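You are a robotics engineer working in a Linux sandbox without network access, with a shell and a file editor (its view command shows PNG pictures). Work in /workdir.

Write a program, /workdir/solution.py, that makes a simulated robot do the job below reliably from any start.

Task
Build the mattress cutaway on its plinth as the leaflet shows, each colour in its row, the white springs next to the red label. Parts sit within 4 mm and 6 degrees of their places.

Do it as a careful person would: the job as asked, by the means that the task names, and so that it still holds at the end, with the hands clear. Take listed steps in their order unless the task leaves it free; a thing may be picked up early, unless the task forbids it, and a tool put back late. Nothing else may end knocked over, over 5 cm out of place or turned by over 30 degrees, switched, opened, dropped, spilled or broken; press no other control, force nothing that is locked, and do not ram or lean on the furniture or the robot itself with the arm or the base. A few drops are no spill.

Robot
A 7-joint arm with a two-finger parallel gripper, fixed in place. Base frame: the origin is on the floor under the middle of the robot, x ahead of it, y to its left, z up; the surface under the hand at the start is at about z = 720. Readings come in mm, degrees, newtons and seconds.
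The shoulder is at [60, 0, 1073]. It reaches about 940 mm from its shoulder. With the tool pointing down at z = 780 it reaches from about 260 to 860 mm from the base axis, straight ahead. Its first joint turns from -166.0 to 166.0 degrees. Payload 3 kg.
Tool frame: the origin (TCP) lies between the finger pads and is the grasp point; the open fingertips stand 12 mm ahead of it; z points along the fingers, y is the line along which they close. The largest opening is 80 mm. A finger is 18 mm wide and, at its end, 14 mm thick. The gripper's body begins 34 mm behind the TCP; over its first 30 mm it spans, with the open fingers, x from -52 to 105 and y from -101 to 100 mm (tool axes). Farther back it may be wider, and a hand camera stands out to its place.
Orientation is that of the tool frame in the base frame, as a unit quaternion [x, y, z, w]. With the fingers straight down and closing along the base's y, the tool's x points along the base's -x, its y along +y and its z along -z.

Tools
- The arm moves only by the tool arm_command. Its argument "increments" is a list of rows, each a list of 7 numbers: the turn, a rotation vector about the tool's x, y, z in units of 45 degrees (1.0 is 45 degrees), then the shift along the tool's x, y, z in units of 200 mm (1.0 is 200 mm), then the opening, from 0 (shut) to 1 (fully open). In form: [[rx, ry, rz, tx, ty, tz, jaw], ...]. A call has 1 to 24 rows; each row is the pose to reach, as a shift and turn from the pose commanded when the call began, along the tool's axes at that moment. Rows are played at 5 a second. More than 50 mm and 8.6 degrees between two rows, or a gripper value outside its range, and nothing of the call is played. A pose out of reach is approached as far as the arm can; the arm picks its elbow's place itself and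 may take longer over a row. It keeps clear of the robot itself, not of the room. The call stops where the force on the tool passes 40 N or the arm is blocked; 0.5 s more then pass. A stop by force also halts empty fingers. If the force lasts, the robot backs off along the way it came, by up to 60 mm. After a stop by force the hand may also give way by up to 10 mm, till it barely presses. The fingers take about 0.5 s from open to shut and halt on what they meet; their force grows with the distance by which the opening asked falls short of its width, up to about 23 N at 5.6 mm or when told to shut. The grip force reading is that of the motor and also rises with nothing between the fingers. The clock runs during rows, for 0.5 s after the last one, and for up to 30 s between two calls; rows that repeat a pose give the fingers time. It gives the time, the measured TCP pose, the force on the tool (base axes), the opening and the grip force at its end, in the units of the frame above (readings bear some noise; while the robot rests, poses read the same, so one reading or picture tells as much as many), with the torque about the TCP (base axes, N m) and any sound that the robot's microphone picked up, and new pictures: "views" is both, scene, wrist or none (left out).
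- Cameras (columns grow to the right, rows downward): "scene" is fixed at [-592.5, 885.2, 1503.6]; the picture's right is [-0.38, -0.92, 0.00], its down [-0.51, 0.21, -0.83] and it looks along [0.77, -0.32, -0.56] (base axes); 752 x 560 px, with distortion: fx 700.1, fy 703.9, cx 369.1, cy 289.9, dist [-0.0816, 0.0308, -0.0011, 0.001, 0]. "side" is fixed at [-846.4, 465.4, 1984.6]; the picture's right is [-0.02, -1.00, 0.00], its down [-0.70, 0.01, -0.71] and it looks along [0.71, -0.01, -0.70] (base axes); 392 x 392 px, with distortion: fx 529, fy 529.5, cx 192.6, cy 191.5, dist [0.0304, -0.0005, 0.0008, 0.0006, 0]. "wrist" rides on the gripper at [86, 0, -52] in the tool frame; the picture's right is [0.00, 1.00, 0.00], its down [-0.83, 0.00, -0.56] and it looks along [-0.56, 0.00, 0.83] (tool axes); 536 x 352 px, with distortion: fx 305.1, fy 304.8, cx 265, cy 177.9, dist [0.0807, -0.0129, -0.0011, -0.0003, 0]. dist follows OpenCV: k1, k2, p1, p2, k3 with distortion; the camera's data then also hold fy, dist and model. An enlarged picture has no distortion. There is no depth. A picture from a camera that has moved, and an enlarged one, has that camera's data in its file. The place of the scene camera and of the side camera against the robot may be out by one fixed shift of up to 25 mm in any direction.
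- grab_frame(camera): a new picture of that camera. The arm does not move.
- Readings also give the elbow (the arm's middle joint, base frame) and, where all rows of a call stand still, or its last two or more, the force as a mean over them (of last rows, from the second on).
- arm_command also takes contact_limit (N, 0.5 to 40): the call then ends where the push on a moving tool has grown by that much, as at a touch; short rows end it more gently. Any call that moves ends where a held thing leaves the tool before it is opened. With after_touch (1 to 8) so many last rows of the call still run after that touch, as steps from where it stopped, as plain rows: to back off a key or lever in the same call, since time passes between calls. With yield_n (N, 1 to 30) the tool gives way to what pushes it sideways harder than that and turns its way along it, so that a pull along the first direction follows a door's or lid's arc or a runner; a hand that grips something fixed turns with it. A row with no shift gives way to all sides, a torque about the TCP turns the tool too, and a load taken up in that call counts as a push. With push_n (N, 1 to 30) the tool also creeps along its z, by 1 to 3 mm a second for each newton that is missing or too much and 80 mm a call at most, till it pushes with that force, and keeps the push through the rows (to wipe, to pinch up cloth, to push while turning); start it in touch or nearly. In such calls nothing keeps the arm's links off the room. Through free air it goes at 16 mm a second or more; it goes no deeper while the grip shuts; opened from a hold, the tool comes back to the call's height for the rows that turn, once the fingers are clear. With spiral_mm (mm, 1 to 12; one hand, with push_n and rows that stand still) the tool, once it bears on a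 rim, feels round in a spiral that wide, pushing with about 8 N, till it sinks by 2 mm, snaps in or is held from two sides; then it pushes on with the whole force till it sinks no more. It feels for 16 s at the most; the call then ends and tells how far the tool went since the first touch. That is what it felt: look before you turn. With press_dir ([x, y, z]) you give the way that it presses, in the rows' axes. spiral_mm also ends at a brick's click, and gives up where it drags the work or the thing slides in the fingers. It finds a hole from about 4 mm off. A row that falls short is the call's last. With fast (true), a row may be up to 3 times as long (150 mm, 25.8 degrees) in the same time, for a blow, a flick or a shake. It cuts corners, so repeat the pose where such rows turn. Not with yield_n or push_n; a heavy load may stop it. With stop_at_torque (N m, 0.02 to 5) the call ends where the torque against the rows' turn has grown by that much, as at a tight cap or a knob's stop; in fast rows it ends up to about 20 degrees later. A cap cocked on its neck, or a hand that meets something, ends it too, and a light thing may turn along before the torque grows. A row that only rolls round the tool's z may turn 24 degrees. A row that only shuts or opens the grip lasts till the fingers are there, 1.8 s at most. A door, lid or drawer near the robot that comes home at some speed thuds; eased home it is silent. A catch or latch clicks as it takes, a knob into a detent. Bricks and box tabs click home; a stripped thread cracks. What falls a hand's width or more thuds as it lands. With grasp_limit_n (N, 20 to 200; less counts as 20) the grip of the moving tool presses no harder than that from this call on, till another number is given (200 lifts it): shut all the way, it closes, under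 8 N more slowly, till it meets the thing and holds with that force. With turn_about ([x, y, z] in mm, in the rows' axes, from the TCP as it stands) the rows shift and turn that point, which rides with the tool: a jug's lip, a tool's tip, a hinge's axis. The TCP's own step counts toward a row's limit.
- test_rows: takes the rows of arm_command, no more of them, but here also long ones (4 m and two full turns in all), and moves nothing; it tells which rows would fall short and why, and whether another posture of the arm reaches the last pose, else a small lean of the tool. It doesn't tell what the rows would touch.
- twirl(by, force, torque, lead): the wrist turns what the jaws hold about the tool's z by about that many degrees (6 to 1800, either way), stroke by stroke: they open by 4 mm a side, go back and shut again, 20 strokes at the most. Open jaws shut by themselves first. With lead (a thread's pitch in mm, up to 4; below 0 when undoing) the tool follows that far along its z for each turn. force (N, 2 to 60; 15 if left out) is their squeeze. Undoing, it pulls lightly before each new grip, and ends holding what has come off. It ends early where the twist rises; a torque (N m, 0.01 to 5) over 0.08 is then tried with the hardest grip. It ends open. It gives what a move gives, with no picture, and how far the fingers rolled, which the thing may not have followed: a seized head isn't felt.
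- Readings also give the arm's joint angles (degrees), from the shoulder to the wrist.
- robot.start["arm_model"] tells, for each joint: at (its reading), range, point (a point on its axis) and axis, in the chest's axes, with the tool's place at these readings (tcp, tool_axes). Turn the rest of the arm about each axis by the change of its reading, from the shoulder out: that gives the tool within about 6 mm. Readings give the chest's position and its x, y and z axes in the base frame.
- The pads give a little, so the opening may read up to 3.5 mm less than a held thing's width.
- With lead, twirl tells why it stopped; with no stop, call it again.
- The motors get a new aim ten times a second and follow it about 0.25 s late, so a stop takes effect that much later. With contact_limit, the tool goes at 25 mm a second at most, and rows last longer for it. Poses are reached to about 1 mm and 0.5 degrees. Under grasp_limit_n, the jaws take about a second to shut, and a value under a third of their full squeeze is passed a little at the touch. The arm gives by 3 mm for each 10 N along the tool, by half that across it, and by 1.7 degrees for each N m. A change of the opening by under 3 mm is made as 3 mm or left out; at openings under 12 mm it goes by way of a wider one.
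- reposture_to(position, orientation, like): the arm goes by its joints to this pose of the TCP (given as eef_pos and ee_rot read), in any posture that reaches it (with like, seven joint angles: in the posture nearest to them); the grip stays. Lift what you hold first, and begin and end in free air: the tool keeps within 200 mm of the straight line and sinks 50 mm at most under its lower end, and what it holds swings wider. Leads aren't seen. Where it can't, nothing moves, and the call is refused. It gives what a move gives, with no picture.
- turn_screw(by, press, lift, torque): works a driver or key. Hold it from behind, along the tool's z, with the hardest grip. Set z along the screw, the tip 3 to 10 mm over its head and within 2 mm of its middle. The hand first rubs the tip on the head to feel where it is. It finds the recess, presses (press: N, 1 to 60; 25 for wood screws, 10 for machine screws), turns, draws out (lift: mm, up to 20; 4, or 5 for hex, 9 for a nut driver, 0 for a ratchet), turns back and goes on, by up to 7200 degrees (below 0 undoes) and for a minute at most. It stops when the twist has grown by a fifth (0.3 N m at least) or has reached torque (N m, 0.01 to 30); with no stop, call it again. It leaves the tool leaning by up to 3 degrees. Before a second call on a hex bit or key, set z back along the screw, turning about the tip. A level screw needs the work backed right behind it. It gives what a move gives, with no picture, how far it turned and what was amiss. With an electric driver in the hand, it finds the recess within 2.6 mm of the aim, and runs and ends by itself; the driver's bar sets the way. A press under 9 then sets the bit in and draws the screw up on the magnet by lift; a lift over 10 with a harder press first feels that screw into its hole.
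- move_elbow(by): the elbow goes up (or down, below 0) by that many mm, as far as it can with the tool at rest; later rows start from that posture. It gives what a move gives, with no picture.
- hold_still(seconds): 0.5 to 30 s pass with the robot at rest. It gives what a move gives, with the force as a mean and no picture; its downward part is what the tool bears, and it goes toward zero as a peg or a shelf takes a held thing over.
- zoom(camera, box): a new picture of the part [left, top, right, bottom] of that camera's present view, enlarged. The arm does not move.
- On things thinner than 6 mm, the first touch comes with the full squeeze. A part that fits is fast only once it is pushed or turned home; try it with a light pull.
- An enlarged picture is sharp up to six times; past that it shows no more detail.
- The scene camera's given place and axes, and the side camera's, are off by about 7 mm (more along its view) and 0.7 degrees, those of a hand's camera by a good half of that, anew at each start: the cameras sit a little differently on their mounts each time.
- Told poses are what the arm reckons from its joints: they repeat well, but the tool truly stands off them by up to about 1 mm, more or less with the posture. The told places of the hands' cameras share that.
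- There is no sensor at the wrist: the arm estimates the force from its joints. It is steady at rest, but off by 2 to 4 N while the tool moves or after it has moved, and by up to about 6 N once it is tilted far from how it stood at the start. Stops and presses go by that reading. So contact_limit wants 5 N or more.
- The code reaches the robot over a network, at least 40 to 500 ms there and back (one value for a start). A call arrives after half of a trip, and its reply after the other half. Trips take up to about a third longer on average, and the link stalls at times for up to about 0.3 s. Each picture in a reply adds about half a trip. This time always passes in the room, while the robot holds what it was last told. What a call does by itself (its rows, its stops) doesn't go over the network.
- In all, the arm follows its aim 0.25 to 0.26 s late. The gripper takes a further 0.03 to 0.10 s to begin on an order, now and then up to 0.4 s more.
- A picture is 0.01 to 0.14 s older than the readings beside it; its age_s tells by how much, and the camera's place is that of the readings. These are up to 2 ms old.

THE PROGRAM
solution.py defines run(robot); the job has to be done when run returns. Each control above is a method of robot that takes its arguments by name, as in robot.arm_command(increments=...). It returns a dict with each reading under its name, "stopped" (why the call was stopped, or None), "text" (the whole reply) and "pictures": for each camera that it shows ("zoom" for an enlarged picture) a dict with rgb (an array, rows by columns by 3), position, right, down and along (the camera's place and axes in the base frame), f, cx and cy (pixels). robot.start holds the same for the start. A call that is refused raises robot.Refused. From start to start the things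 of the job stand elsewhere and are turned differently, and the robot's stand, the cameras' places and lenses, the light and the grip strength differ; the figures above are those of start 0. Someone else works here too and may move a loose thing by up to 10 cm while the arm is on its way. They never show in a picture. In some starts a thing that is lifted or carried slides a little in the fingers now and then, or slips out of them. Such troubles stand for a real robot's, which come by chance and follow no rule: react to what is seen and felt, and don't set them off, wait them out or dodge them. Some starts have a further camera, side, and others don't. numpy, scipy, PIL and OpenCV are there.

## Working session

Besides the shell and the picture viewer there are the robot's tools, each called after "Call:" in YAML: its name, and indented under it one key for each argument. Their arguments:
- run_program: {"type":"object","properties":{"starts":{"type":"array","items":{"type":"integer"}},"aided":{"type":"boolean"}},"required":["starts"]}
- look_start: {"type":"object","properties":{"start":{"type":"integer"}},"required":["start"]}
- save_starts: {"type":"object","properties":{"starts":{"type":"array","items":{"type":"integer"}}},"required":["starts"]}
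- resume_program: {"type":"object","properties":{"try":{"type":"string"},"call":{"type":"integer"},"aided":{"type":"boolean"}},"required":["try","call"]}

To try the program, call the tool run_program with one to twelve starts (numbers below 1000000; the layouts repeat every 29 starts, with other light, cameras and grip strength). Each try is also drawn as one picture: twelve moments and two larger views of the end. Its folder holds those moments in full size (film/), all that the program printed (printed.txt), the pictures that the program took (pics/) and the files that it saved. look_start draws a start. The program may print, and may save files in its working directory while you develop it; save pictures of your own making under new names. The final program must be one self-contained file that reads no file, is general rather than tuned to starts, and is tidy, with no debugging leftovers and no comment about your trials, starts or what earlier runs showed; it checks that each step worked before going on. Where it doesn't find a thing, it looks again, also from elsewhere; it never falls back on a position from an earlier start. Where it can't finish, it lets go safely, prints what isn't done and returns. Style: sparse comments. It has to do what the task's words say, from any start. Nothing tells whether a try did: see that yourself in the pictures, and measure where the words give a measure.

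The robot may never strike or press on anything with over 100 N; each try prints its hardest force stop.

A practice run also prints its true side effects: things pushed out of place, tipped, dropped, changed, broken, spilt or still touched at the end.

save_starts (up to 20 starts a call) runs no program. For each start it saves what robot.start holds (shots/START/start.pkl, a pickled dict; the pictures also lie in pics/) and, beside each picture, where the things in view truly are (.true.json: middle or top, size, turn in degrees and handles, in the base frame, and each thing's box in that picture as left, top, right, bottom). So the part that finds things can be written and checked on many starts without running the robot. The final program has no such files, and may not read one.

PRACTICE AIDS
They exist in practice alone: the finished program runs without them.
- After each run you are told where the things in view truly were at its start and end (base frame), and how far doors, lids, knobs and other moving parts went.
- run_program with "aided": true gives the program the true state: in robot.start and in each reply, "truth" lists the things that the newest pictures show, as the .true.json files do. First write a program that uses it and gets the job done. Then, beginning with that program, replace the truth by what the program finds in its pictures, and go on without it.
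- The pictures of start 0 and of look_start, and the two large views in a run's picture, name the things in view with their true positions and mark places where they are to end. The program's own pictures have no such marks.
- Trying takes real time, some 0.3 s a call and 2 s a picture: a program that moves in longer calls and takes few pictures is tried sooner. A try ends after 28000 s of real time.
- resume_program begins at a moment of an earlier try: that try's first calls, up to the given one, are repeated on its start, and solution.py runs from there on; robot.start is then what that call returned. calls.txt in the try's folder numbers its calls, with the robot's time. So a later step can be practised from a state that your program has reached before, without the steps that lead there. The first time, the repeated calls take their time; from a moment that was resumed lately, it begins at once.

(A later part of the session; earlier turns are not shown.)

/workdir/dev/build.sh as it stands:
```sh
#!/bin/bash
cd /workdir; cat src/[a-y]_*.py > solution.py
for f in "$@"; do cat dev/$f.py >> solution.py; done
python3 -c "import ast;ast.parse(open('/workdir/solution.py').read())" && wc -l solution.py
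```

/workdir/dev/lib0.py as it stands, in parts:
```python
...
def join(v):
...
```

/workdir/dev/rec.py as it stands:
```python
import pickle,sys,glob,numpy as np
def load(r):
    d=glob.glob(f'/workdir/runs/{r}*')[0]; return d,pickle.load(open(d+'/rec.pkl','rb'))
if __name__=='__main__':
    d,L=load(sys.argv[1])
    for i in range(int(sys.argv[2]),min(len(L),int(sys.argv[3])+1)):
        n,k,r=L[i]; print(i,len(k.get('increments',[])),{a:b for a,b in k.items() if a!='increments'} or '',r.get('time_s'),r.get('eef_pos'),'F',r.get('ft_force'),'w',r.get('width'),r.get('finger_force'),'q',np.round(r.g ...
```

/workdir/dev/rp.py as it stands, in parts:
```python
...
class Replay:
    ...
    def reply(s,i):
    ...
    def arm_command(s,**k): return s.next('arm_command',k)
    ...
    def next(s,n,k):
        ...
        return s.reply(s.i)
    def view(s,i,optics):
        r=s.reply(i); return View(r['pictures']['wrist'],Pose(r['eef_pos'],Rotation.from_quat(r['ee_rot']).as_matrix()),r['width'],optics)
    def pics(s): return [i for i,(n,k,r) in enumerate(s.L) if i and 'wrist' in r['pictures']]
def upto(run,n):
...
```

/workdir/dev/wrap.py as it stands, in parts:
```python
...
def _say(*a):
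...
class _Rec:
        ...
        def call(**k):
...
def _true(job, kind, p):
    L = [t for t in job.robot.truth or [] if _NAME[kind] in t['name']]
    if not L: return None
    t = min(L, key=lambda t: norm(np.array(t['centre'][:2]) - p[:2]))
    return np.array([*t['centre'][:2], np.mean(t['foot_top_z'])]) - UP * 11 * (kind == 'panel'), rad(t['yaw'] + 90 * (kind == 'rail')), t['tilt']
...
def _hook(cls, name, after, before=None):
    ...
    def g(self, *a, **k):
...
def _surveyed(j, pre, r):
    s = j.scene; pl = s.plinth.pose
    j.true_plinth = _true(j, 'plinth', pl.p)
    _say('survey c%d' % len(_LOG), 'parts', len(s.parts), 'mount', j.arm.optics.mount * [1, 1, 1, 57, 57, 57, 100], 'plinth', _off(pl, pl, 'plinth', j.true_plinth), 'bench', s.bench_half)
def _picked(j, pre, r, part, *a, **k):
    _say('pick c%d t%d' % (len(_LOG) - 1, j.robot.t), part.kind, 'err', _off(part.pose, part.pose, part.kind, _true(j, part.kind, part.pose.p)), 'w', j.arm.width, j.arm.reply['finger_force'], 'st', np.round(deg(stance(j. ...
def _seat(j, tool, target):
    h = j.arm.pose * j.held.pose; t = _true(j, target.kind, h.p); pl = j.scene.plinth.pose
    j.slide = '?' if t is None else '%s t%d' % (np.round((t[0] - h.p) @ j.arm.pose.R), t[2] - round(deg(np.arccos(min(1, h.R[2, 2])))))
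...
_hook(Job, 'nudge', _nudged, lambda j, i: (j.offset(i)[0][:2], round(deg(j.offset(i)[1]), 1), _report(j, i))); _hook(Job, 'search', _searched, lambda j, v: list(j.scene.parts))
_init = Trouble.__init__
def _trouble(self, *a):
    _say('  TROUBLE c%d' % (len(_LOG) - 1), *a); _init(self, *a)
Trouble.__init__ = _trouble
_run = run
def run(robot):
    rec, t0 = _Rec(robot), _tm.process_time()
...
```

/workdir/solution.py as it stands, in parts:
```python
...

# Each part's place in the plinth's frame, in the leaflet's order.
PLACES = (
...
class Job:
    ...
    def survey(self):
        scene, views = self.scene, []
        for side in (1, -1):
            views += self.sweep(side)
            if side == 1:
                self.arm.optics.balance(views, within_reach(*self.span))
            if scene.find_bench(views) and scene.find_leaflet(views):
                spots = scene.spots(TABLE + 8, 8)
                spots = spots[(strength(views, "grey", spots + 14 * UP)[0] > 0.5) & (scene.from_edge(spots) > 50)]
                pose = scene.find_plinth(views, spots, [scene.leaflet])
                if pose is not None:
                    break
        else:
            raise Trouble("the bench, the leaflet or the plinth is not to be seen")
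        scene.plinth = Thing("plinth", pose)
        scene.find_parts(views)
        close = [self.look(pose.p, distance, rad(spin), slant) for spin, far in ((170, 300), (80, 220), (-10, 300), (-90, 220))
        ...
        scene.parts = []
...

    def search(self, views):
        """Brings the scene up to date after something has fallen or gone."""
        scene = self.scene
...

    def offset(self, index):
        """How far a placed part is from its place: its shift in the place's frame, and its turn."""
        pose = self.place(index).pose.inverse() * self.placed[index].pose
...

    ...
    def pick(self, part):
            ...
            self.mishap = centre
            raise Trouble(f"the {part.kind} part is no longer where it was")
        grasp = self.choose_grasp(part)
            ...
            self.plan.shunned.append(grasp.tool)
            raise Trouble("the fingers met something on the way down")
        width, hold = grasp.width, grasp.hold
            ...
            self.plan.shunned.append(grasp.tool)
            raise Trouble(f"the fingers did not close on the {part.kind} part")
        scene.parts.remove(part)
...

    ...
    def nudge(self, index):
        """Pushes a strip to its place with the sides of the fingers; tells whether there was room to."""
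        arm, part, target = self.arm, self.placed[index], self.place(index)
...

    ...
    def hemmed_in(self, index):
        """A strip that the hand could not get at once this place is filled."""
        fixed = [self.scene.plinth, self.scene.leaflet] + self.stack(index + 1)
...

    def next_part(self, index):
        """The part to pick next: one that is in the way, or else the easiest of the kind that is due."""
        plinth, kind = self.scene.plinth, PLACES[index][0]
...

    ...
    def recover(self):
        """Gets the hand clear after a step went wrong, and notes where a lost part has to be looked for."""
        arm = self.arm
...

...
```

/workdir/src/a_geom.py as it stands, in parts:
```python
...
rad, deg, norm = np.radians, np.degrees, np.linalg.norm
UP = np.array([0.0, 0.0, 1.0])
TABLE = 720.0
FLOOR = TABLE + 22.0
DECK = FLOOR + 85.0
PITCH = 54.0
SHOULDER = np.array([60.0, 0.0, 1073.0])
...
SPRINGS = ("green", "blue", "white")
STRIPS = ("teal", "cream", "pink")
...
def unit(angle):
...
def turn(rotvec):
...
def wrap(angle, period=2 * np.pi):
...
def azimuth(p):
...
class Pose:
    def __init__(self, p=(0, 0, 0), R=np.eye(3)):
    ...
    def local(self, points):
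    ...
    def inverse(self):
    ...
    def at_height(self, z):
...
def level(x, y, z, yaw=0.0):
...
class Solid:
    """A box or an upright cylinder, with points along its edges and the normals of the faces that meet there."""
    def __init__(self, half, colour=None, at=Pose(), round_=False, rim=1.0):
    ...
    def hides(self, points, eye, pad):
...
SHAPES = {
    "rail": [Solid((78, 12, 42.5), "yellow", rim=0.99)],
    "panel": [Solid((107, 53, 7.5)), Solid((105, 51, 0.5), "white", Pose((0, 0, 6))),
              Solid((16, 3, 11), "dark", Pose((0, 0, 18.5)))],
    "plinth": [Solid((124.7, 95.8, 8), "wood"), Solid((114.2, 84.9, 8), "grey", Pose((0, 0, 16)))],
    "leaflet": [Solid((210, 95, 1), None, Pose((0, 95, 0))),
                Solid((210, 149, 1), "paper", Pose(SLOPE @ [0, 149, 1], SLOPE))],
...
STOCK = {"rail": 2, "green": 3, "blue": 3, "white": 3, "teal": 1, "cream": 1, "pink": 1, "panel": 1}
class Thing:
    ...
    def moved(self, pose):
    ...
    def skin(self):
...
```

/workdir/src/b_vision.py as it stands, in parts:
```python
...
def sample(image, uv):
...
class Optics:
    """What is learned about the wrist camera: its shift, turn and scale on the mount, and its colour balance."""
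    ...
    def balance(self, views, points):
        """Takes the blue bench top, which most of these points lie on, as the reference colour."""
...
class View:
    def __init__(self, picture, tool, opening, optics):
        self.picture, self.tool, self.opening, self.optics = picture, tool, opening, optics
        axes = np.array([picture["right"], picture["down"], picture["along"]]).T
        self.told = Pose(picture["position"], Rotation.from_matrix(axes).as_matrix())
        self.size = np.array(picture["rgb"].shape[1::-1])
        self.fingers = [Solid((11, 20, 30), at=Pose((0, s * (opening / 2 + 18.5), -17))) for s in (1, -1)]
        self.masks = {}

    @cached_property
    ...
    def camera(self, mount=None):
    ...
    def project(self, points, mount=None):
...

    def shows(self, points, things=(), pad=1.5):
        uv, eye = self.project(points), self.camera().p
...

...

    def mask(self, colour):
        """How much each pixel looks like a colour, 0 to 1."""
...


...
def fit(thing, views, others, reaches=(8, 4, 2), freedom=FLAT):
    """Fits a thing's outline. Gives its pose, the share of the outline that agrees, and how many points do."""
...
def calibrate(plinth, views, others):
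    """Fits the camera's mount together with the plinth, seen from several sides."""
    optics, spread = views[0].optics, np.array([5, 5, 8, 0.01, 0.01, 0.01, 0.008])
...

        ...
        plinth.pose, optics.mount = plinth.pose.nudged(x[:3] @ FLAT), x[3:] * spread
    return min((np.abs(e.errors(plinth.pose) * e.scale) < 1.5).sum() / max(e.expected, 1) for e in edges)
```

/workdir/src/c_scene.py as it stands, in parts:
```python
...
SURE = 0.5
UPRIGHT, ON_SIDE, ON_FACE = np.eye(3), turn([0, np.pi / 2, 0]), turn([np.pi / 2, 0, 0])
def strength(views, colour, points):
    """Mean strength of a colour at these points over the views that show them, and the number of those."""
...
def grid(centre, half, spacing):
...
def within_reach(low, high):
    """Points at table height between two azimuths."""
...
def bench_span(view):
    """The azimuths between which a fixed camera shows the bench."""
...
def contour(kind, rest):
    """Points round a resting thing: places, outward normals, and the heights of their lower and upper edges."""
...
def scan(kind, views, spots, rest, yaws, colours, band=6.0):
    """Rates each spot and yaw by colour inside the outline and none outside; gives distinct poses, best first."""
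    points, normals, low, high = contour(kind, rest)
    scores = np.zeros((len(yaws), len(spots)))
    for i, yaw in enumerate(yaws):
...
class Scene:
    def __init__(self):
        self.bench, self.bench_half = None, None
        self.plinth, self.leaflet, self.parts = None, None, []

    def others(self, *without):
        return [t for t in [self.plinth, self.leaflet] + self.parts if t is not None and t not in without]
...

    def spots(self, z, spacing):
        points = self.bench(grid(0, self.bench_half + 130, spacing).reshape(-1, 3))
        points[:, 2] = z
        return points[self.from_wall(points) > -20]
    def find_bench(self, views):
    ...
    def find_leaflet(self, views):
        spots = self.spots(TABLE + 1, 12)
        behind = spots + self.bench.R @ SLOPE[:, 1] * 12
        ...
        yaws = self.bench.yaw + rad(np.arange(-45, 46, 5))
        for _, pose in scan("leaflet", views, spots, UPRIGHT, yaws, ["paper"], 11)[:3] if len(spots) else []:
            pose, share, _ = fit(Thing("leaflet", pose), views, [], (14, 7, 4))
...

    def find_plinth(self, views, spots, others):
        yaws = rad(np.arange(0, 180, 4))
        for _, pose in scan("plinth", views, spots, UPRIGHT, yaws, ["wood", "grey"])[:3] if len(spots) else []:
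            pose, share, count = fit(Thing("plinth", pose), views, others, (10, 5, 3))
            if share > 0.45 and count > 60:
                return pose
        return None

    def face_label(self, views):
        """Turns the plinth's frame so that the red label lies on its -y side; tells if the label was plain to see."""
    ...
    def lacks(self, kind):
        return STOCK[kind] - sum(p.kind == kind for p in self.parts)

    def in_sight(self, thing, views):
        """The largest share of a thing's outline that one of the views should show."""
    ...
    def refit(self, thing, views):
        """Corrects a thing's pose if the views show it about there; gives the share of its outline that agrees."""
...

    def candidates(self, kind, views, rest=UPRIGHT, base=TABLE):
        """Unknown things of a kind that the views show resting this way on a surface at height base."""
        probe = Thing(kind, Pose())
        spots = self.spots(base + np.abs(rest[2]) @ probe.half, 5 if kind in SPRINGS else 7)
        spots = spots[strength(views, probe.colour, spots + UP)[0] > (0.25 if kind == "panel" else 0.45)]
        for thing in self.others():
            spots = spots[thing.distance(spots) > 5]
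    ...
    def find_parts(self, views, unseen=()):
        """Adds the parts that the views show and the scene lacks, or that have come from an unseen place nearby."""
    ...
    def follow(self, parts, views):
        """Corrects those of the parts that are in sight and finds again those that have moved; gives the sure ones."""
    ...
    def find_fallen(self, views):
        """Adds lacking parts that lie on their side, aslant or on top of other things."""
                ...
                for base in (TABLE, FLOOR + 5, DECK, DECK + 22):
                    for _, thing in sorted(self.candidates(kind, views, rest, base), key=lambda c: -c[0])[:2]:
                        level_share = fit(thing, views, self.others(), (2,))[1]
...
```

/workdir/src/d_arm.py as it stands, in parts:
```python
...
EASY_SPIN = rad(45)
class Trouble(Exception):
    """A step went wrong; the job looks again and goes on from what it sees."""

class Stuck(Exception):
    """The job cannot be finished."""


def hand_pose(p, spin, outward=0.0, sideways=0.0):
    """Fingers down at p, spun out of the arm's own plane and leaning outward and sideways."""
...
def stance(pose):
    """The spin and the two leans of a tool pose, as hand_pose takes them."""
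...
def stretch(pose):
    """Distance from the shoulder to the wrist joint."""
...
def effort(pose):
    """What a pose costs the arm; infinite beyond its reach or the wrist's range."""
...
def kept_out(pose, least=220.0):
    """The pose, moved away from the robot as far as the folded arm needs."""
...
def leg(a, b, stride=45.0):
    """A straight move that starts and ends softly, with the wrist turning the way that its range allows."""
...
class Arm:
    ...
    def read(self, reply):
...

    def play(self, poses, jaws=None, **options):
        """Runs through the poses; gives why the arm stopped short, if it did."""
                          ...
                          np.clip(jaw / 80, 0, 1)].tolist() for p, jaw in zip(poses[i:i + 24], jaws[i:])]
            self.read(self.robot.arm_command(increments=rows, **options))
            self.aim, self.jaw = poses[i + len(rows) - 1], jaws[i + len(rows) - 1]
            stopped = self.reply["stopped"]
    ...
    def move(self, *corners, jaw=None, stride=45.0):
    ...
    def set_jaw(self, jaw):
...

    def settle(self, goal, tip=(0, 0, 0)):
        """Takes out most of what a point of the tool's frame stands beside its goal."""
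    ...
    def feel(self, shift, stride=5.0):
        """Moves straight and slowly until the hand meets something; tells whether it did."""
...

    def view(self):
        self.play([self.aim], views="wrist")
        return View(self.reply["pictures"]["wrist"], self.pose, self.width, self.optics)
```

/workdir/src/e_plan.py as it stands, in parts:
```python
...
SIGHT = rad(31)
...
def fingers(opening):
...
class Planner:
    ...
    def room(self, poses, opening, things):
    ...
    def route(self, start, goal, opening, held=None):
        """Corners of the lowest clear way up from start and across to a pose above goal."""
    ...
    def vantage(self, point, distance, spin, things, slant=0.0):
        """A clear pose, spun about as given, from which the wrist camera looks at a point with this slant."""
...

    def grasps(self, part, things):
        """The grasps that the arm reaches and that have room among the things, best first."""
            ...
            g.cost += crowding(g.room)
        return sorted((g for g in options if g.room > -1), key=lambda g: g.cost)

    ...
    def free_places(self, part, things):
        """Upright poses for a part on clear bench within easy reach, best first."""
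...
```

View /workdir/dev/a.png

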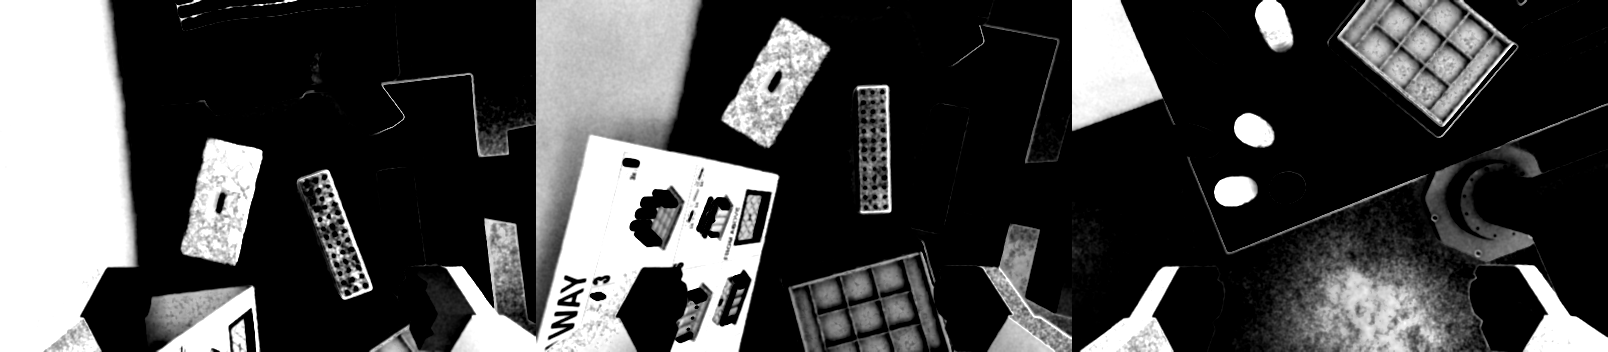

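```bash
cd /workdir; cp -r src dev/src_v14; python3 - <<'E'
import re
def sub(path, a, b, n=1):
    s=open(path).read(); assert s.count(a)>=1, (path,a); open(path,'w').write(s.replace(a,b) if n==0 else s.replace(a,b,n))
V='src/b_vision.py'
sub(V,'''    def __init__(self, picture, tool, opening, optics):
        self.picture, self.tool, self.opening, self.optics = picture, tool, opening, optics
''','''    def __init__(self, picture, optics, hand=()):
        self.picture, self.optics, self.masks = picture, optics, {}
''')
sub(V,'''        self.fingers = [Solid((11, 20, 30), at=Pose((0, s * (opening / 2 + 18.5), -17))) for s in (1, -1)]
        self.masks = {}
''','''        clear = np.ones(self.size[::-1], np.uint8)
        for thing in hand:
            cv2.fillConvexPoly(clear, cv2.convexHull(self.project(thing.skin()).astype(np.int32)), 0)
        self.clear = cv2.erode(clear, np.ones((9, 9)), borderValue=0)
''')
s=open(V).read()
a=s.index('    def shows('); b=s.index('    def mask(')
s=s[:a]+'''    def unblocked(self, uv):
        """Which of these pixels lie in the picture and clear of the hand."""
        u, v = np.moveaxis(np.clip(uv + 0.5, 0, self.size - 1).astype(int), -1, 0)
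        return self.clear[v, u] > 0

    def shows(self, points, things=(), pad=1.5):
        seen, eye = self.unblocked(self.project(points)), self.camera().p
        for thing in things:
            for solid in thing.solids:
                seen &= ~solid.hides(thing.pose.local(points), thing.pose.local(eye), pad)
        return seen

    def glance(self, colour, points):
        """A colour's strength at these points, and which of them the picture takes in."""
        uv = self.project(points)
        return sample(self.mask(colour), uv), self.unblocked(uv)

'''+s[b:]
open(V,'w').write(s)
G='src/a_geom.py'
sub(G,'''    "leaflet": [''','''    "finger": [Solid((11, 20, 30), "dark")],
    "leaflet": [''')
D='src/d_arm.py'
sub(D,'''    def view(self):
        self.play([self.aim], views="wrist")
        return View(self.reply["pictures"]["wrist"], self.pose, self.width, self.optics)
''','''    def view(self, held=None):
        self.play([self.aim], views="wrist")
        hand = [Thing("finger", Pose((0, s * (self.width / 2 + 18.5), -17))) for s in (1, -1)] + [held] * bool(held)
        return View(self.reply["pictures"]["wrist"], self.optics, [t.moved(self.pose * t.pose) for t in hand])
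''')
E
cd dev; python3 - <<'E'
s=open('rp.py').read()
s=s.replace("r=s.reply(i); return View(r['pictures']['wrist'],Pose(r['eef_pos'],Rotation.from_quat(r['ee_rot']).as_matrix()),r['width'],optics)",
"r=s.reply(i); P=Pose(r['eef_pos'],Rotation.from_quat(r['ee_rot']).as_matrix()); hand=[Thing('finger',Pose((0,k*(r['width']/2+18.5),-17))) for k in(1,-1)]+[held]*bool(held); v=View(r['pictures']['wrist'],optics,[t.moved(P*t.pose) for t in hand]); v.tool=P; return v").replace("def view(s,i,optics):","def view(s,i,optics,held=None):")
open('rp.py','w').write(s)
E
cat > t9.py <<'E'
from rp import *
R=Replay('014_start3'); o=Optics(); P=R.pics(); ims=[]
def H(kind,depth): return Thing(kind,Pose((0,0,SHAPES[kind][0].half[2]-depth),turn([0,np.pi,0])).inverse())
sel=[i for i in P if R.L[i][2]['width']<60]
print(sel,[R.L[i][2]['width'] for i in sel])
for i,h in ((P[2],None),(sel[0],H('rail',10)),(sel[3],H('green',8)),(sel[9],H('white',8)),(sel[12],H('cream',2)),(sel[-1],H('panel',-15))):
    v=R.view(i,o,h); im=v.picture['rgb'][...,::-1].copy(); cs,_=cv2.findContours(v.clear,cv2.RETR_LIST,cv2.CHAIN_APPROX_NONE); cv2.drawContours(im,cs,-1,(0,0,255),1); ims.append(im)
sheet(ims,3,'a.png')
E
python3 t9.py
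```

```text
Traceback (most recent call last):
  File "/workdir/dev/t9.py", line 4, in <module>
    sel=[i for i in P if R.L[i][2]['width']<60]
                         ~~~~~~~~~^^^^^^^^^
KeyError: 'width'
```

View /workdir/dev/a.png

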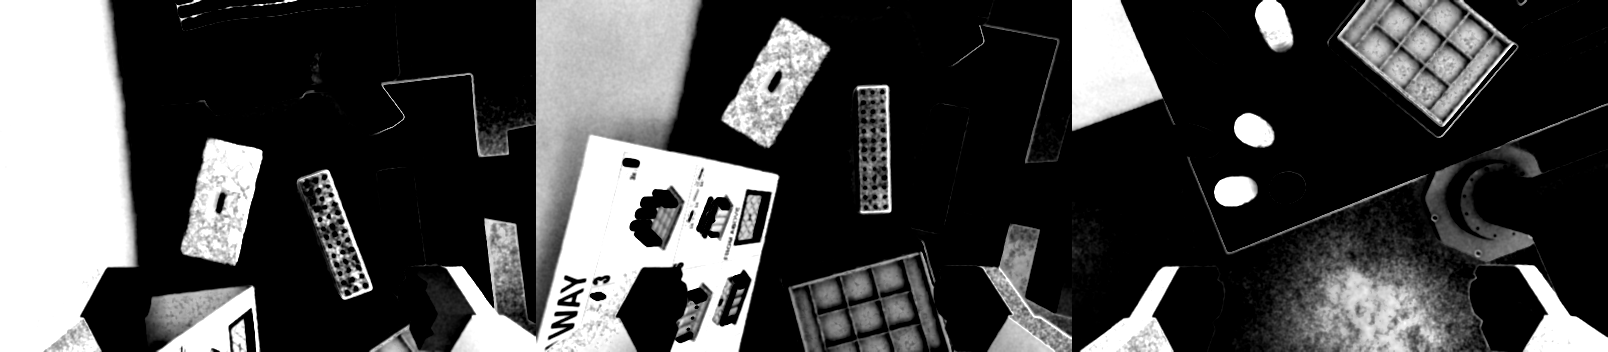

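```bash
cd /workdir/dev; sed -i "s/if i and 'wrist' in r\['pictures'\]\]/if i and 'wrist' in r['pictures'] and 'width' in r]/" rp.py; python3 t9.py
```

```text
[38, 54, 67, 82, 98, 112, 128, 141, 156, 172, 185, 202, 216, 229, 243] [11.5, 11.5, 45.4, 45.4, 45.5, 44.5, 45.5, 45.2, 45.7, 45.5, 45.4, 41.0, 41.0, 41.0, 5.9]
```

View /workdir/dev/a.png

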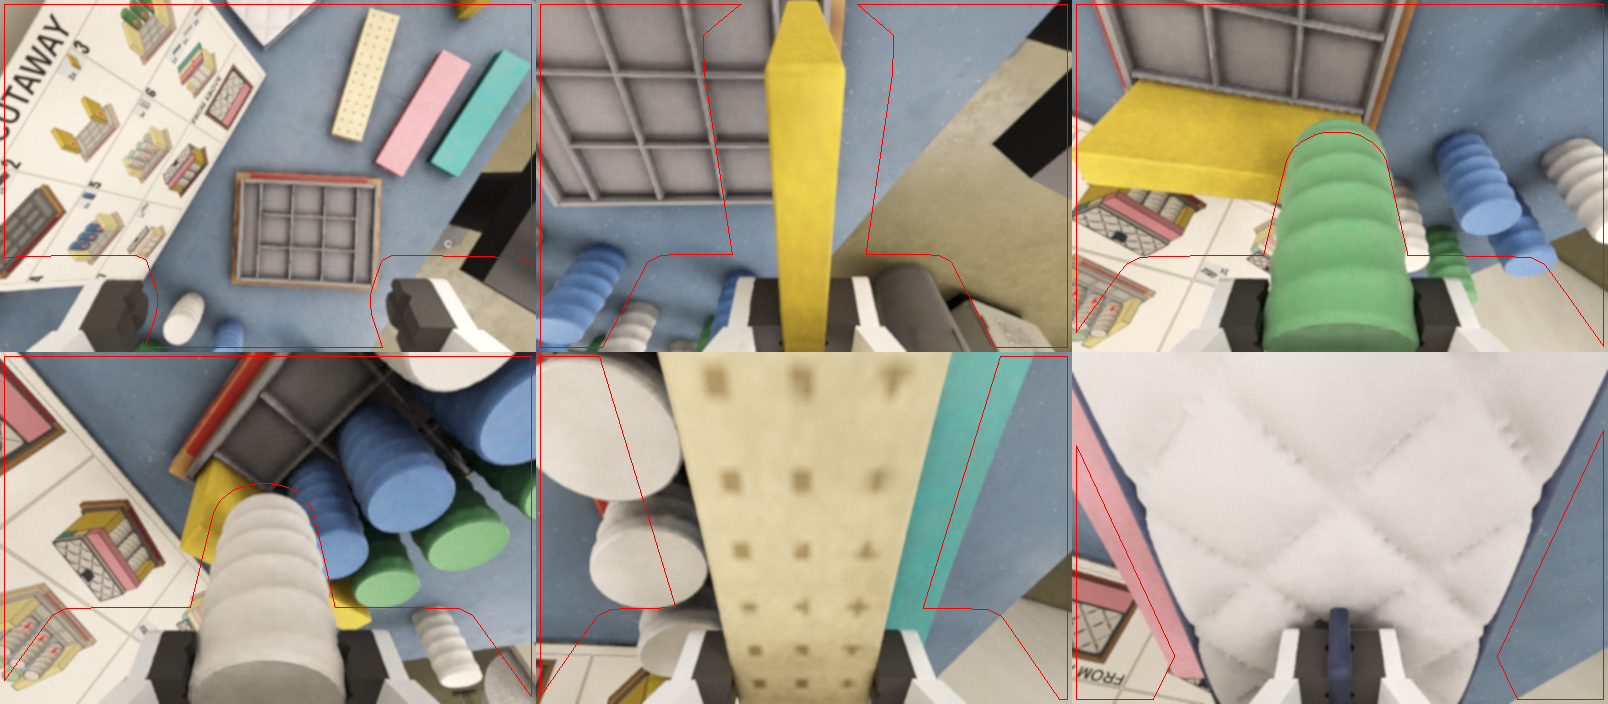

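```bash
cd /workdir; python3 - <<'E'
def sub(path, a, b, n=1):
    s=open(path).read(); assert s.count(a)>=1, (path,a); open(path,'w').write(s.replace(a,b) if n==0 else s.replace(a,b,n))
C='src/c_scene.py'
sub(C,'''        self.plinth, self.leaflet, self.parts = None, None, []
''','''        self.plinth, self.leaflet, self.parts = None, None, []
        self.held = None
''')
sub(C,'''    def spots(self, z, spacing):
        points = self.bench(grid(0, self.bench_half + 130, spacing).reshape(-1, 3))
''','''    def spots(self, z, spacing, beyond=10):
        points = self.bench(grid(0, self.bench_half + beyond, spacing).reshape(-1, 3))
''')
sub(C,'''        return STOCK[kind] - sum(p.kind == kind for p in self.parts)
''','''        return STOCK[kind] - sum(p.kind == kind for p in self.parts + [self.held] if p)
''')
sub(C,'''    def candidates(self, kind, views, rest=UPRIGHT, base=TABLE):
        """Unknown things of a kind that the views show resting this way on a surface at height base."""
        probe = Thing(kind, Pose())
        spots = self.spots(base + np.abs(rest[2]) @ probe.half, 5 if kind in SPRINGS else 7)
        spots = spots[strength(views, probe.colour, spots + UP)[0] > (0.25 if kind == "panel" else 0.45)]
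''','''    def shifted(self, thing, views, allowed):
        """Whether the views show that the plinth or the leaflet no longer stands where it did."""
        if self.in_sight(thing, views) < 0.3:
            return False
        pose, share, _ = fit(thing, views, self.others(thing), (12, 6, 3))
        return share < 0.15 or share > SURE and norm(thing.moved(pose).skin() - thing.skin(), axis=1).max() > allowed

    def candidates(self, kind, views, rest=UPRIGHT, base=TABLE, beyond=10):
        """Unknown things of a kind that the views show resting this way on a surface at height base."""
        probe = Thing(kind, Pose())
        spots = self.spots(base + np.abs(rest[2]) @ probe.half, 5 if kind in SPRINGS else 7, beyond)
        around = [28 * unit(a) for a in rad([0, 90, 180, 270])] if kind == "panel" else [UP]
        spots = spots[np.mean([strength(views, probe.colour, spots + a)[0] for a in around], 0) > 0.45]
''')
sub(C,'''sorted(self.candidates(kind, views, rest, base), key''','''sorted(self.candidates(kind, views, rest, base, 130), key''')
D='src/d_arm.py'
sub(D,'''            self.read(self.robot.arm_command(increments=rows, **options))
''','''            self.call(self.robot.arm_command, increments=rows, **options)
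''')
sub(D,'''    def play(self, poses''','''    def call(self, control, **arguments):
        try:
            self.read(control(**arguments))
        except self.robot.Refused as refusal:
            raise Trouble(f"a move was refused: {refusal}")

    def play(self, poses''')
sub(D,'''    def settle(''','''    def grips(self, width):
        """Whether the fingers press on something about this wide; soft foam takes a few readings to be sure of."""
        for _ in range(3):
            if not self.reply["stopped"] and self.reply["finger_force"] > 1.2 and width / 3 < self.width < width + 3:
                return True
            self.play([self.aim] * 2)
        return False

    def raise_elbow(self):
        if self.reply["elbow"][2] < SHOULDER[2] + 120:
            self.call(self.robot.move_elbow, by=150)

    def settle(''')
E
cat > src/f_job.py <<'E'


# ---------------------------------------------------------------- the job

# Each part's place in the plinth's frame, in the leaflet's order.
PLACES = (
    [("rail", level(x, 0, FLOOR + 42.5, np.pi / 2)) for x in (-96, 96)]
    + [(c, level(x, y, FLOOR + 42.5)) for c, y in zip(SPRINGS, (PITCH, 0, -PITCH)) for x in (-PITCH, PITCH, 0)]
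    + [(c, level(0, y, DECK + 11)) for c, y in zip(STRIPS, (PITCH, 0, -PITCH))]
    + [("panel", level(0, PITCH / 2, DECK + 29.5))]
)
FIRST_STRIP, PANEL = 11, 14
SQUEEZE = {"rail": 24, "panel": 32, **{c: 12 for c in SPRINGS + STRIPS}}


class Job:
    def __init__(self, robot):
        self.arm, self.scene = Arm(robot), Scene()
        self.plan = Planner(self.scene)
        self.span = bench_span(View(robot.start["pictures"]["scene"], Optics()))
        self.placed, self.tries = {}, [0] * len(PLACES)
        self.origin, self.grip_width, self.carries = None, 0.0, 0
        self.surveyed, self.inspected, self.mishap, self.sweeps = False, True, None, 0

    def place(self, index):
        kind, pose = PLACES[index]
        return Thing(kind, self.scene.plinth.pose.at_height(0) * pose)

    def stack(self, count=len(PLACES)):
        return [self.place(i) for i in range(count)]

    def loose(self):
        return [p for p in self.scene.parts if p not in self.placed.values()]

    def todo(self):
        return [i for i in range(len(PLACES)) if i not in self.placed]

    # ------------------------------------------------------------ looking

    def go(self, goal, jaw=None):
        self.arm.move(*self.plan.route(self.arm.aim, goal, self.arm.width, self.scene.held), goal, jaw=jaw)

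    def look(self, point, distance, spin=None, slant=0.0):
        spin, held = stance(self.arm.aim)[0] if spin is None else spin, self.scene.held
        self.go(self.plan.vantage(point, distance, spin, self.scene.others(), slant), None if held else 80)
        return self.arm.view(held)

    def look_round(self, point, distance):
        return [self.look(point, distance, rad(spin), SIGHT) for spin in (165, 45, -75)]

    def sweep(self):
        """Pictures of the whole bench from above, each time from the other side."""
        arm, held, (low, high), views = self.arm, self.scene.held, self.span, []
        side, self.sweeps = (-1) ** self.sweeps, self.sweeps + 1
        stations = np.linspace(low + 0.1, high - 0.1, int((high - low) / rad(21)) + 2)
        if abs(azimuth(arm.aim.p) - high) < abs(azimuth(arm.aim.p) - low):
            stations = stations[::-1]
        arm.move(kept_out(arm.aim.at_height(max(arm.aim.p[2], 1020))))
        for az in stations:
            arm.move(hand_pose(SHOULDER + 560 * unit(az) + 100 * UP, side * rad(90), 0, -side * rad(34)), jaw=None if held else 80)
            views.append(arm.view(held))
        return views

    def survey(self):
        """Finds the bench, the leaflet, the plinth and the parts, and calibrates the wrist camera on the plinth."""
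        scene, before, views = self.scene, self.scene.plinth, []
        for _ in range(2):
            views += self.sweep()
            if not before and self.sweeps % 2:
                self.arm.optics.balance(views, within_reach(*self.span))
            pose = (before or scene.find_bench(views)) and scene.find_leaflet(views) and scene.find_plinth(views)
            if pose:
                break
        else:
            self.span = rad([-120, 120])
            raise Trouble("the bench, the leaflet or the plinth is not to be seen")
        standing = {i: before.pose.inverse() * p.pose for i, p in self.placed.items()}

        def furnish():
            self.placed = {i: Thing(PLACES[i][0], scene.plinth.pose * at) for i, at in standing.items()}
            scene.parts = list(self.placed.values())
            scene.find_parts(views)

        scene.plinth = Thing("plinth", pose)
        furnish()
        close = [self.look(pose.p, distance, rad(spin), slant) for spin, far in ((170, 300), (80, 220), (-10, 300), (-90, 220))
                 for distance, slant in ((far, 0.0), (520 - far, SIGHT))]
        agreement = calibrate(scene.plinth, close + [v for v in views if v.shows(pose.p[None])[0]], scene.others(scene.plinth))
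        labelled = scene.face_label(close)
        scene.find_leaflet(views)
        furnish()
        self.agreement = agreement
        if not labelled or agreement < 0.3:
            raise Trouble("the plinth and its red label are not plain to see")
        self.surveyed = True

    def check_fixtures(self, views):
        scene = self.scene
        if scene.shifted(scene.plinth, views, 5) or scene.shifted(scene.leaflet, views, 20):
            self.surveyed = False
            raise Trouble("the plinth or the leaflet has moved")

    def search(self, views):
        """Brings the scene up to date after something has fallen or gone."""
        scene = self.scene
        self.check_fixtures(views)
        for index, part in list(self.placed.items()):
            if scene.in_sight(part, views) > 0.6 and fit(part, views, scene.others(part), (3, 2))[1] < 0.35:
                del self.placed[index]
        scene.follow(self.loose(), views)
        scene.find_fallen(views)

    def offset(self, index):
        """How far a placed part is from its place: its shift in the place's frame, and its turn."""
        pose = self.place(index).pose.inverse() * self.placed[index].pose
        return pose.p, 0.0 if PLACES[index][0] in SPRINGS else wrap(pose.yaw, np.pi)

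    def sits(self, index, allowed):
        shift, twist = self.offset(index)
        return norm(shift) < allowed and abs(twist) < rad(allowed * 0.7)

    def covered(self, index):
        if index < FIRST_STRIP:
            return max(self.placed) >= FIRST_STRIP
        return PANEL in self.placed and PLACES[index][0] in ("teal", "cream")

    def inspect(self):
        """Measures the uppermost parts on the plinth. One that is off its place is nudged there or counts as loose again."""
        scene = self.scene
        centre = scene.plinth.pose.at_height(max(p.pose.p[2] + p.half[2] for p in self.placed.values())).p
        views = [self.look(centre, 250)]
        self.check_fixtures(views)
        parts = {i: p for i, p in self.placed.items() if scene.in_sight(p, views) > 0.5 and not self.covered(i)}
        fine = {i: 4.0 if i < FIRST_STRIP else 2.2 if self.tries[i] < 3 else 3.4 for i in parts}
        doubtful = [i for i, p in parts.items() if scene.refit(p, views) <= SURE or not self.sits(i, fine[i])]
        if doubtful:
            spin = stance(self.arm.aim)[0]
            views.append(self.look(centre, 250, spin + np.pi * (1 if spin < EASY_SPIN else -1)))
        for index in doubtful:
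            if scene.refit(parts[index], views) <= SURE:
                scene.parts.remove(self.placed.pop(index))
                self.mishap = centre
            elif not self.sits(index, fine[index]):
                if parts[index].kind in STRIPS and self.nudge(index):
                    return
                if index == PANEL or not self.sits(index, 3.8):
                    del self.placed[index]
        self.inspected = True

    # ------------------------------------------------------------ handling

    def pick(self, part):
        arm, scene, centre = self.arm, self.scene, part.pose.p
        grasps = self.plan.grasps(part, scene.others(part))
        views = [self.look(centre, 150 + part.half[0] + 20 * (part.half[2] > 20), stance(grasps[0].tool)[0] if grasps else None)]
        self.check_fixtures(views)
        if part not in scene.follow(self.loose(), views):
            if part in scene.parts:
                scene.parts.remove(part)
            self.mishap = centre
            raise Trouble(f"the {part.kind} part is no longer where it was")
        grasps = self.plan.grasps(part, scene.others(part), -6)
        if not grasps:
            self.mishap = centre
            raise Trouble(f"there is no room to grasp the {part.kind} part")
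        grasp = grasps[0]
        rise = part.skin()[:, 2].max() + 10 - grasp.tool(fingers(grasp.opening))[:, 2].min()
        self.go(grasp.tool + UP * rise, grasp.opening)
        arm.settle(grasp.tool)
        if arm.feel(-UP * rise) and arm.pose.p[2] > grasp.tool.p[2] + 3:
            self.plan.shunned.append(grasp.tool)
            raise Trouble("the fingers met something on the way down")
        width, hold = grasp.width, grasp.hold
        if grasp.finish:
            width, steps = 2 * part.half[1], np.linspace(0, 1, 13)[1:]
            arm.play([arm.aim + (grasp.finish.p - grasp.tool.p) * t + UP * 3 * np.sin(np.pi * t) for t in steps],
                     grasp.width + 6 + (width - grasp.width - 6) * steps)
        else:
            hold = hold + (grasp.tool.p - arm.pose.p) @ arm.pose.R * [1, 0, 1]
        arm.set_jaw(max(width - SQUEEZE[part.kind], 0))
        if not arm.grips(width):
            arm.set_jaw(grasp.opening)
            self.plan.shunned.append(grasp.tool)
            raise Trouble(f"the fingers did not close on the {part.kind} part")
        scene.parts.remove(part)
        scene.held, self.origin = part.moved(hold), part.moved(grasp.tool * grasp.hold)
        self.grip_width, self.carries = width, 0

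    def release_opening(self):
        return min(self.grip_width + (7 if self.scene.held.kind in SPRINGS else 12), 80)

    def setting(self, target, things=()):
        return self.plan.setting(target, self.scene.held.pose, self.release_opening(), self.scene.others() + list(things))

    def put(self, target):
        arm, held = self.arm, self.scene.held
        tool, cost = self.setting(target)
        if not np.isfinite(cost):
            raise Trouble(f"there is no room to set the {held.kind} part down")
        self.go(tool + UP * (95 if held.half[2] > 20 else 35))
        self.check_fixtures([arm.view(held)])
        if not arm.grips(self.grip_width):
            raise Trouble(f"the {held.kind} part has slipped out")
        self.seat(tool, target)
        arm.set_jaw(self.release_opening())
        self.scene.parts.append(target)
        self.scene.held = None

    def seat(self, tool, target):
        """Lowers the held part until it stands; in the tray it feels round where its foot lands on a rim."""
        arm, held = self.arm, self.scene.held
        foot, in_tray = held.pose(-UP * held.half[2]), abs(target.pose.p[2] - target.half[2] - FLOOR) < 1
        self.gap, self.tool = [], tool * held.pose

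        def lower(to, stride):
            return to < arm.pose.p[2] - tool.p[2] and arm.feel(UP * (tool.p[2] + to - arm.pose.p[2]), stride)

        arm.settle(tool, foot)
        lower(14 if in_tray else 8, 5.0)
        for shift in ((0, 0), (2, 0), (-2, 0), (0, 1.7), (0, -1.7)):
            arm.settle(tool + target.pose.R[:, :2] @ shift, foot)
            lower(-0.5, 1.6)
            gap = arm.pose.p[2] - tool.p[2]
            self.gap.append(round(gap, 1))
            if gap < (3 if in_tray else 22):
                return
            if gap > 22:
                break
            arm.move(arm.aim + UP * 5)
        self.carries += 2
        arm.move(arm.aim + UP * max(60 - gap, 0), stride=15)
        raise Trouble(f"the {held.kind} part does not go down")

    def back_off(self):
        self.arm.move(self.arm.aim + UP * 40, stride=12)

    def set_aside(self):
        """Stands the held part on clear bench, from where it can be taken afresh."""
        held, stack = self.scene.held, self.stack()
        spots = self.plan.free_places(held.moved(self.arm.pose * held.pose), self.scene.others() + stack)
        easy = (spot for spot in spots[max(self.carries - 3, 0) * 20:][:400:4] if self.setting(spot, stack)[1] < 15)
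        self.put(next(easy, self.origin))
        self.back_off()

    def nudge(self, index):
        """Pushes a strip to its place with the sides of the fingers; tells whether there was room to."""
        arm, part, target = self.arm, self.placed[index], self.place(index)
        shift, twist = self.offset(index)
        errors = abs(shift[0]), abs(shift[1]) + 47 * abs(twist)
        self.tries[index] += 1
        for axis in [a for a in np.argsort(errors)[::-1] if errors[a] > 1.3 and self.tries[index] < 7]:
            side, opening = np.sign(shift[axis]) * target.pose.R[:, axis], (8, 80)[axis]
            beyond = (part.skin() @ side).max() - target.pose.p @ side - target.half[axis]
            ends = [Pose(target.pose.p + side * (target.half[axis] + 8.5) + UP * 12, np.c_[x, np.cross(x, UP), -UP]) for x in (side, -side)]
            for end in sorted(ends, key=effort):
                start = end + side * (beyond + 5)
                if np.isfinite(effort(start)) and self.plan.room([start], opening, self.scene.others())[0] > 2:
                    self.go(start + UP * 25, opening)
                    arm.settle(start)
                    if not arm.feel(-UP * 25):
                        arm.settle(start)
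                        arm.feel(end.p - start.p, 2.0)
                        arm.move(arm.aim + side * 4, stride=4)
                        part.pose = part.pose + -side * abs(shift[axis])
                    self.back_off()
                    return True
        return False

    # ------------------------------------------------------------ the order of work

    def hemmed_in(self, index):
        """A strip that the hand could not get at once this place is filled."""
        fixed = [self.scene.plinth, self.scene.leaflet] + self.stack(index + 1)
        for part in self.loose():
            if part.kind in STRIPS and index < FIRST_STRIP and self.scene.plinth.distance(part.skin()).min() < 110:
                if not any(g.room > 3 for g in self.plan.grasps(part, fixed)) and self.plan.grasps(part, self.scene.others(part)):
                    return part
        return None

    def blocker(self, part):
        """A loose part that can be taken and whose going lets the hand get at this one."""
        for other in sorted(self.loose(), key=lambda p: p.distance(part.skin()).min())[1:5]:
            if self.plan.grasps(part, self.scene.others(part, other)) and self.plan.grasps(other, self.scene.others(other)):
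                return other
        return None

    def next_part(self, index):
        """The part to pick next: one that is in the way, or else the easiest of the kind that is due."""
        plinth, kind = self.scene.plinth, PLACES[index][0]
        astray = [p for p in self.loose() if (np.abs(plinth.pose.local(p.pose.p)[:2]) < plinth.half[:2]).all()]
        if astray:
            return max(astray, key=lambda p: p.pose.p[2])
        costs = {p: min([g.cost for g in self.plan.grasps(p, self.scene.others(p))] + [np.inf]) for p in self.loose() if p.kind == kind}
        best = min(costs, key=costs.get, default=None)
        return self.hemmed_in(index) or best and (np.isinf(costs[best]) and self.blocker(best) or best)

    def deliver(self, index):
        """Takes the held part to its place, or sets it aside if it is not due or not held well for that."""
        held, target = self.scene.held, self.place(index)
        self.carries += 1
        steep = held.kind in SPRINGS and held.pose.R[2, 2] > -np.cos(rad(25))
        if held.kind != target.kind or steep or self.carries > 3 or self.setting(target)[1] > 45:
            return self.set_aside()
        self.put(target)
        self.placed[index], self.inspected = target, False
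        self.tries[index] += 1
        self.back_off()

    def step(self):
        if not self.surveyed:
            self.survey()
        elif self.scene.held:
            self.deliver(self.todo()[0])
        elif self.mishap is not None:
            point, self.mishap = self.mishap, None
            self.search(self.look_round(point, 300))
        elif self.placed and not self.inspected:
            self.inspect()
        elif part := self.next_part(self.todo()[0]):
            self.pick(part)
        else:
            self.search(self.sweep())

    def recover(self):
        """Gets the hand clear after a step went wrong, and notes where a lost part has to be looked for."""
        arm = self.arm
        if self.scene.held and not arm.grips(self.grip_width):
            self.scene.held, self.mishap = None, arm.pose.at_height(TABLE + 40).p
        arm.play(leg(arm.aim, kept_out(arm.aim + UP * 40), 15))
        arm.raise_elbow()

    def build(self):
        most, idle = 0, 0
        while self.todo() or not self.inspected:
            most, idle = (len(self.placed), 0) if len(self.placed) > most else (most, idle + 1)
            if idle > 24:
                return
            try:
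                self.step()
            except Trouble as trouble:
                print(f"Trying again: {trouble}.")
                self.recover()

    def finish(self):
        """Sets down what the hand still holds, lifts the hand clear and says what is left undone."""
        arm = self.arm
        if self.scene.held:
            try:
                self.set_aside()
            except Trouble:
                arm.play([arm.aim + UP * z for z in np.arange(0, TABLE - arm.aim.p[2], -5)], contact_limit=6.0)
                arm.set_jaw(80)
        arm.play(leg(arm.aim, kept_out(arm.aim.at_height(max(arm.aim.p[2], 1000)))))
        left = [PLACES[i][0] for i in self.todo()] + ["the last check"] * (not self.inspected)
        print("Not done: " + ", ".join(left) + "." if left else "The cutaway is built.")


def run(robot):
    job = Job(robot)
    try:
        job.build()
    finally:
        job.finish()
E
python3 - <<'E'
def sub(path, a, b, n=1):
    s=open(path).read(); assert s.count(a)>=1, (path,a); open(path,'w').write(s.replace(a,b) if n==0 else s.replace(a,b,n))
C='/workdir/src/c_scene.py'
sub(C,'''    def find_plinth(self, views, spots, others):
        yaws = rad(np.arange(0, 180, 4))
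        for _, pose in scan("plinth", views, spots, UPRIGHT, yaws, ["wood", "grey"])[:3] if len(spots) else []:
            pose, share, count = fit(Thing("plinth", pose), views, others, (10, 5, 3))
            if share > 0.45 and count > 60:
                return pose
        return None
''','''    def find_plinth(self, views):
        """The plinth's pose, if the views show it; once it has been seen, parts may hide its tray."""
        spots, before = self.spots(TABLE + 8, 8, -50), self.plinth
        near = norm(spots - before.pose.p, axis=1) < 130 if before else False
        spots = spots[near | (strength(views, "grey", spots + 14 * UP)[0] > 0.5)]
        for _, pose in scan("plinth", views, spots, UPRIGHT, rad(np.arange(0, 180, 4)), ["wood", "grey"])[:3]:
            pose, share, count = fit(Thing("plinth", pose), views, [self.leaflet], (10, 5, 3))
            if share > (0.3 if before else 0.45) and count > 60:
                return pose * level(0, 0, 0, np.pi) if before and pose.R[:, 0] @ before.pose.R[:, 0] < 0 else pose
        return None
''')
sub(C,'''    points, normals, low, high = contour(kind, rest)
''','''    if not len(spots):
        return []
    points, normals, low, high = contour(kind, rest)
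''')
sub(C,' if len(spots) else []:',':',0)
sub(C,'spots = self.spots(TABLE + 1, 12)','spots = self.spots(TABLE + 1, 12, 0)')
V='/workdir/src/b_vision.py'
sub(V,'''    return min((np.abs(e.errors(plinth.pose) * e.scale) < 1.5).sum() / max(e.expected, 1) for e in edges)''',
'''    return min((np.abs(e.errors(plinth.pose) * e.scale) < 1.5).sum() / e.expected for e in edges if e.expected > 30)''')
sub(V,'''"""Fits the camera's mount together with the plinth, seen from several sides."""''','''"""Fits the camera's mount together with the plinth, seen from several sides; gives the worst view's agreement."""''')
P='/workdir/src/e_plan.py'
sub(P,'def grasps(self, part, things):','def grasps(self, part, things, least=-1.0):')
sub(P,'if g.room > -1), key','if g.room > least), key')
D='/workdir/src/d_arm.py'
sub(D,'''class Stuck(Exception):
    """The job cannot be finished."""


''','')
W='/workdir/dev/wrap.py'
sub(W,"job.robot.truth","job.arm.robot.truth")
sub(W,"j.robot.t)","j.arm.robot.t)")
sub(W,"j.held.pose","j.scene.held.pose")
sub(W,"'bench', s.bench_half)","'bench', s.bench_half, 'agree %.2f' % j.agreement, 'gain', j.arm.optics.gain * 10)")
sub(W,"'str %d' % stretch(j.arm.pose))","'str %d el %d' % (stretch(j.arm.pose), j.arm.reply['elbow'][2]))")
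sub(W,"_init = Trouble.__init__","""def _followed(s, pre, r, parts, views):
    for p, at in pre.items():
        if p not in s.parts or norm(p.pose.p - at) > 6: _say('  FOLLOW c%d' % (len(_LOG) - 1), p.kind, np.round(at), '->', np.round(p.pose.p) if p in s.parts else 'gone')
    for p in s.parts:
        if p not in pre: _say('  FOLLOW c%d' % (len(_LOG) - 1), 'new', p.kind, np.round(p.pose.p))
_hook(Scene, 'follow', _followed, lambda s, parts, views: {p: p.pose.p for p in s.parts})
_init = Trouble.__init__""")
sub(W,"    _say('  TROUBLE c%d' % (len(_LOG) - 1), *a); _init(self, *a)","    _say('  TROUBLE c%d' % (len(_LOG) - 1), *a); _init(self, *a)\n_print = print\ndef print(*a):\n    if not str(a[0]).startswith('Trying'): _print(*a)")
E
cd /workdir; dev/build.sh wrap
cat > dev/t10.py <<'E'
# false-alarm check of Scene.shifted on recorded runs, using the old job code's states is not needed: use truth-free replay of survey only
from rp import *
for run in sys.argv[1:]:
    R=Replay(run); j=Job(R)
    try: j.survey()
    except (End,Trouble) as e: print(run,'fail',e); continue
    s=j.scene; print(run,R.i,'parts',len(s.parts),'agree %.2f'%j.agreement,[k for k in STOCK if s.lacks(k)], [p.pose.p for p in s.parts if p.kind=='panel'])
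E
cd dev; python3 t10.py 014_start32 014_start1 014_start13 014_start3
```

```text
1383 solution.py
014_start32 29 parts 15 agree 0.77 [] [array([692.64, -51.02, 727.5 ])]
014_start1 30 parts 15 agree 0.52 [] [array([759.44, 383.52, 727.5 ])]
014_start13 31 parts 15 agree 0.75 [] [array([769.39, 271.48, 727.5 ])]
014_start3 30 parts 15 agree 0.68 [] [array([692.86, -51.23, 727.5 ])]
```

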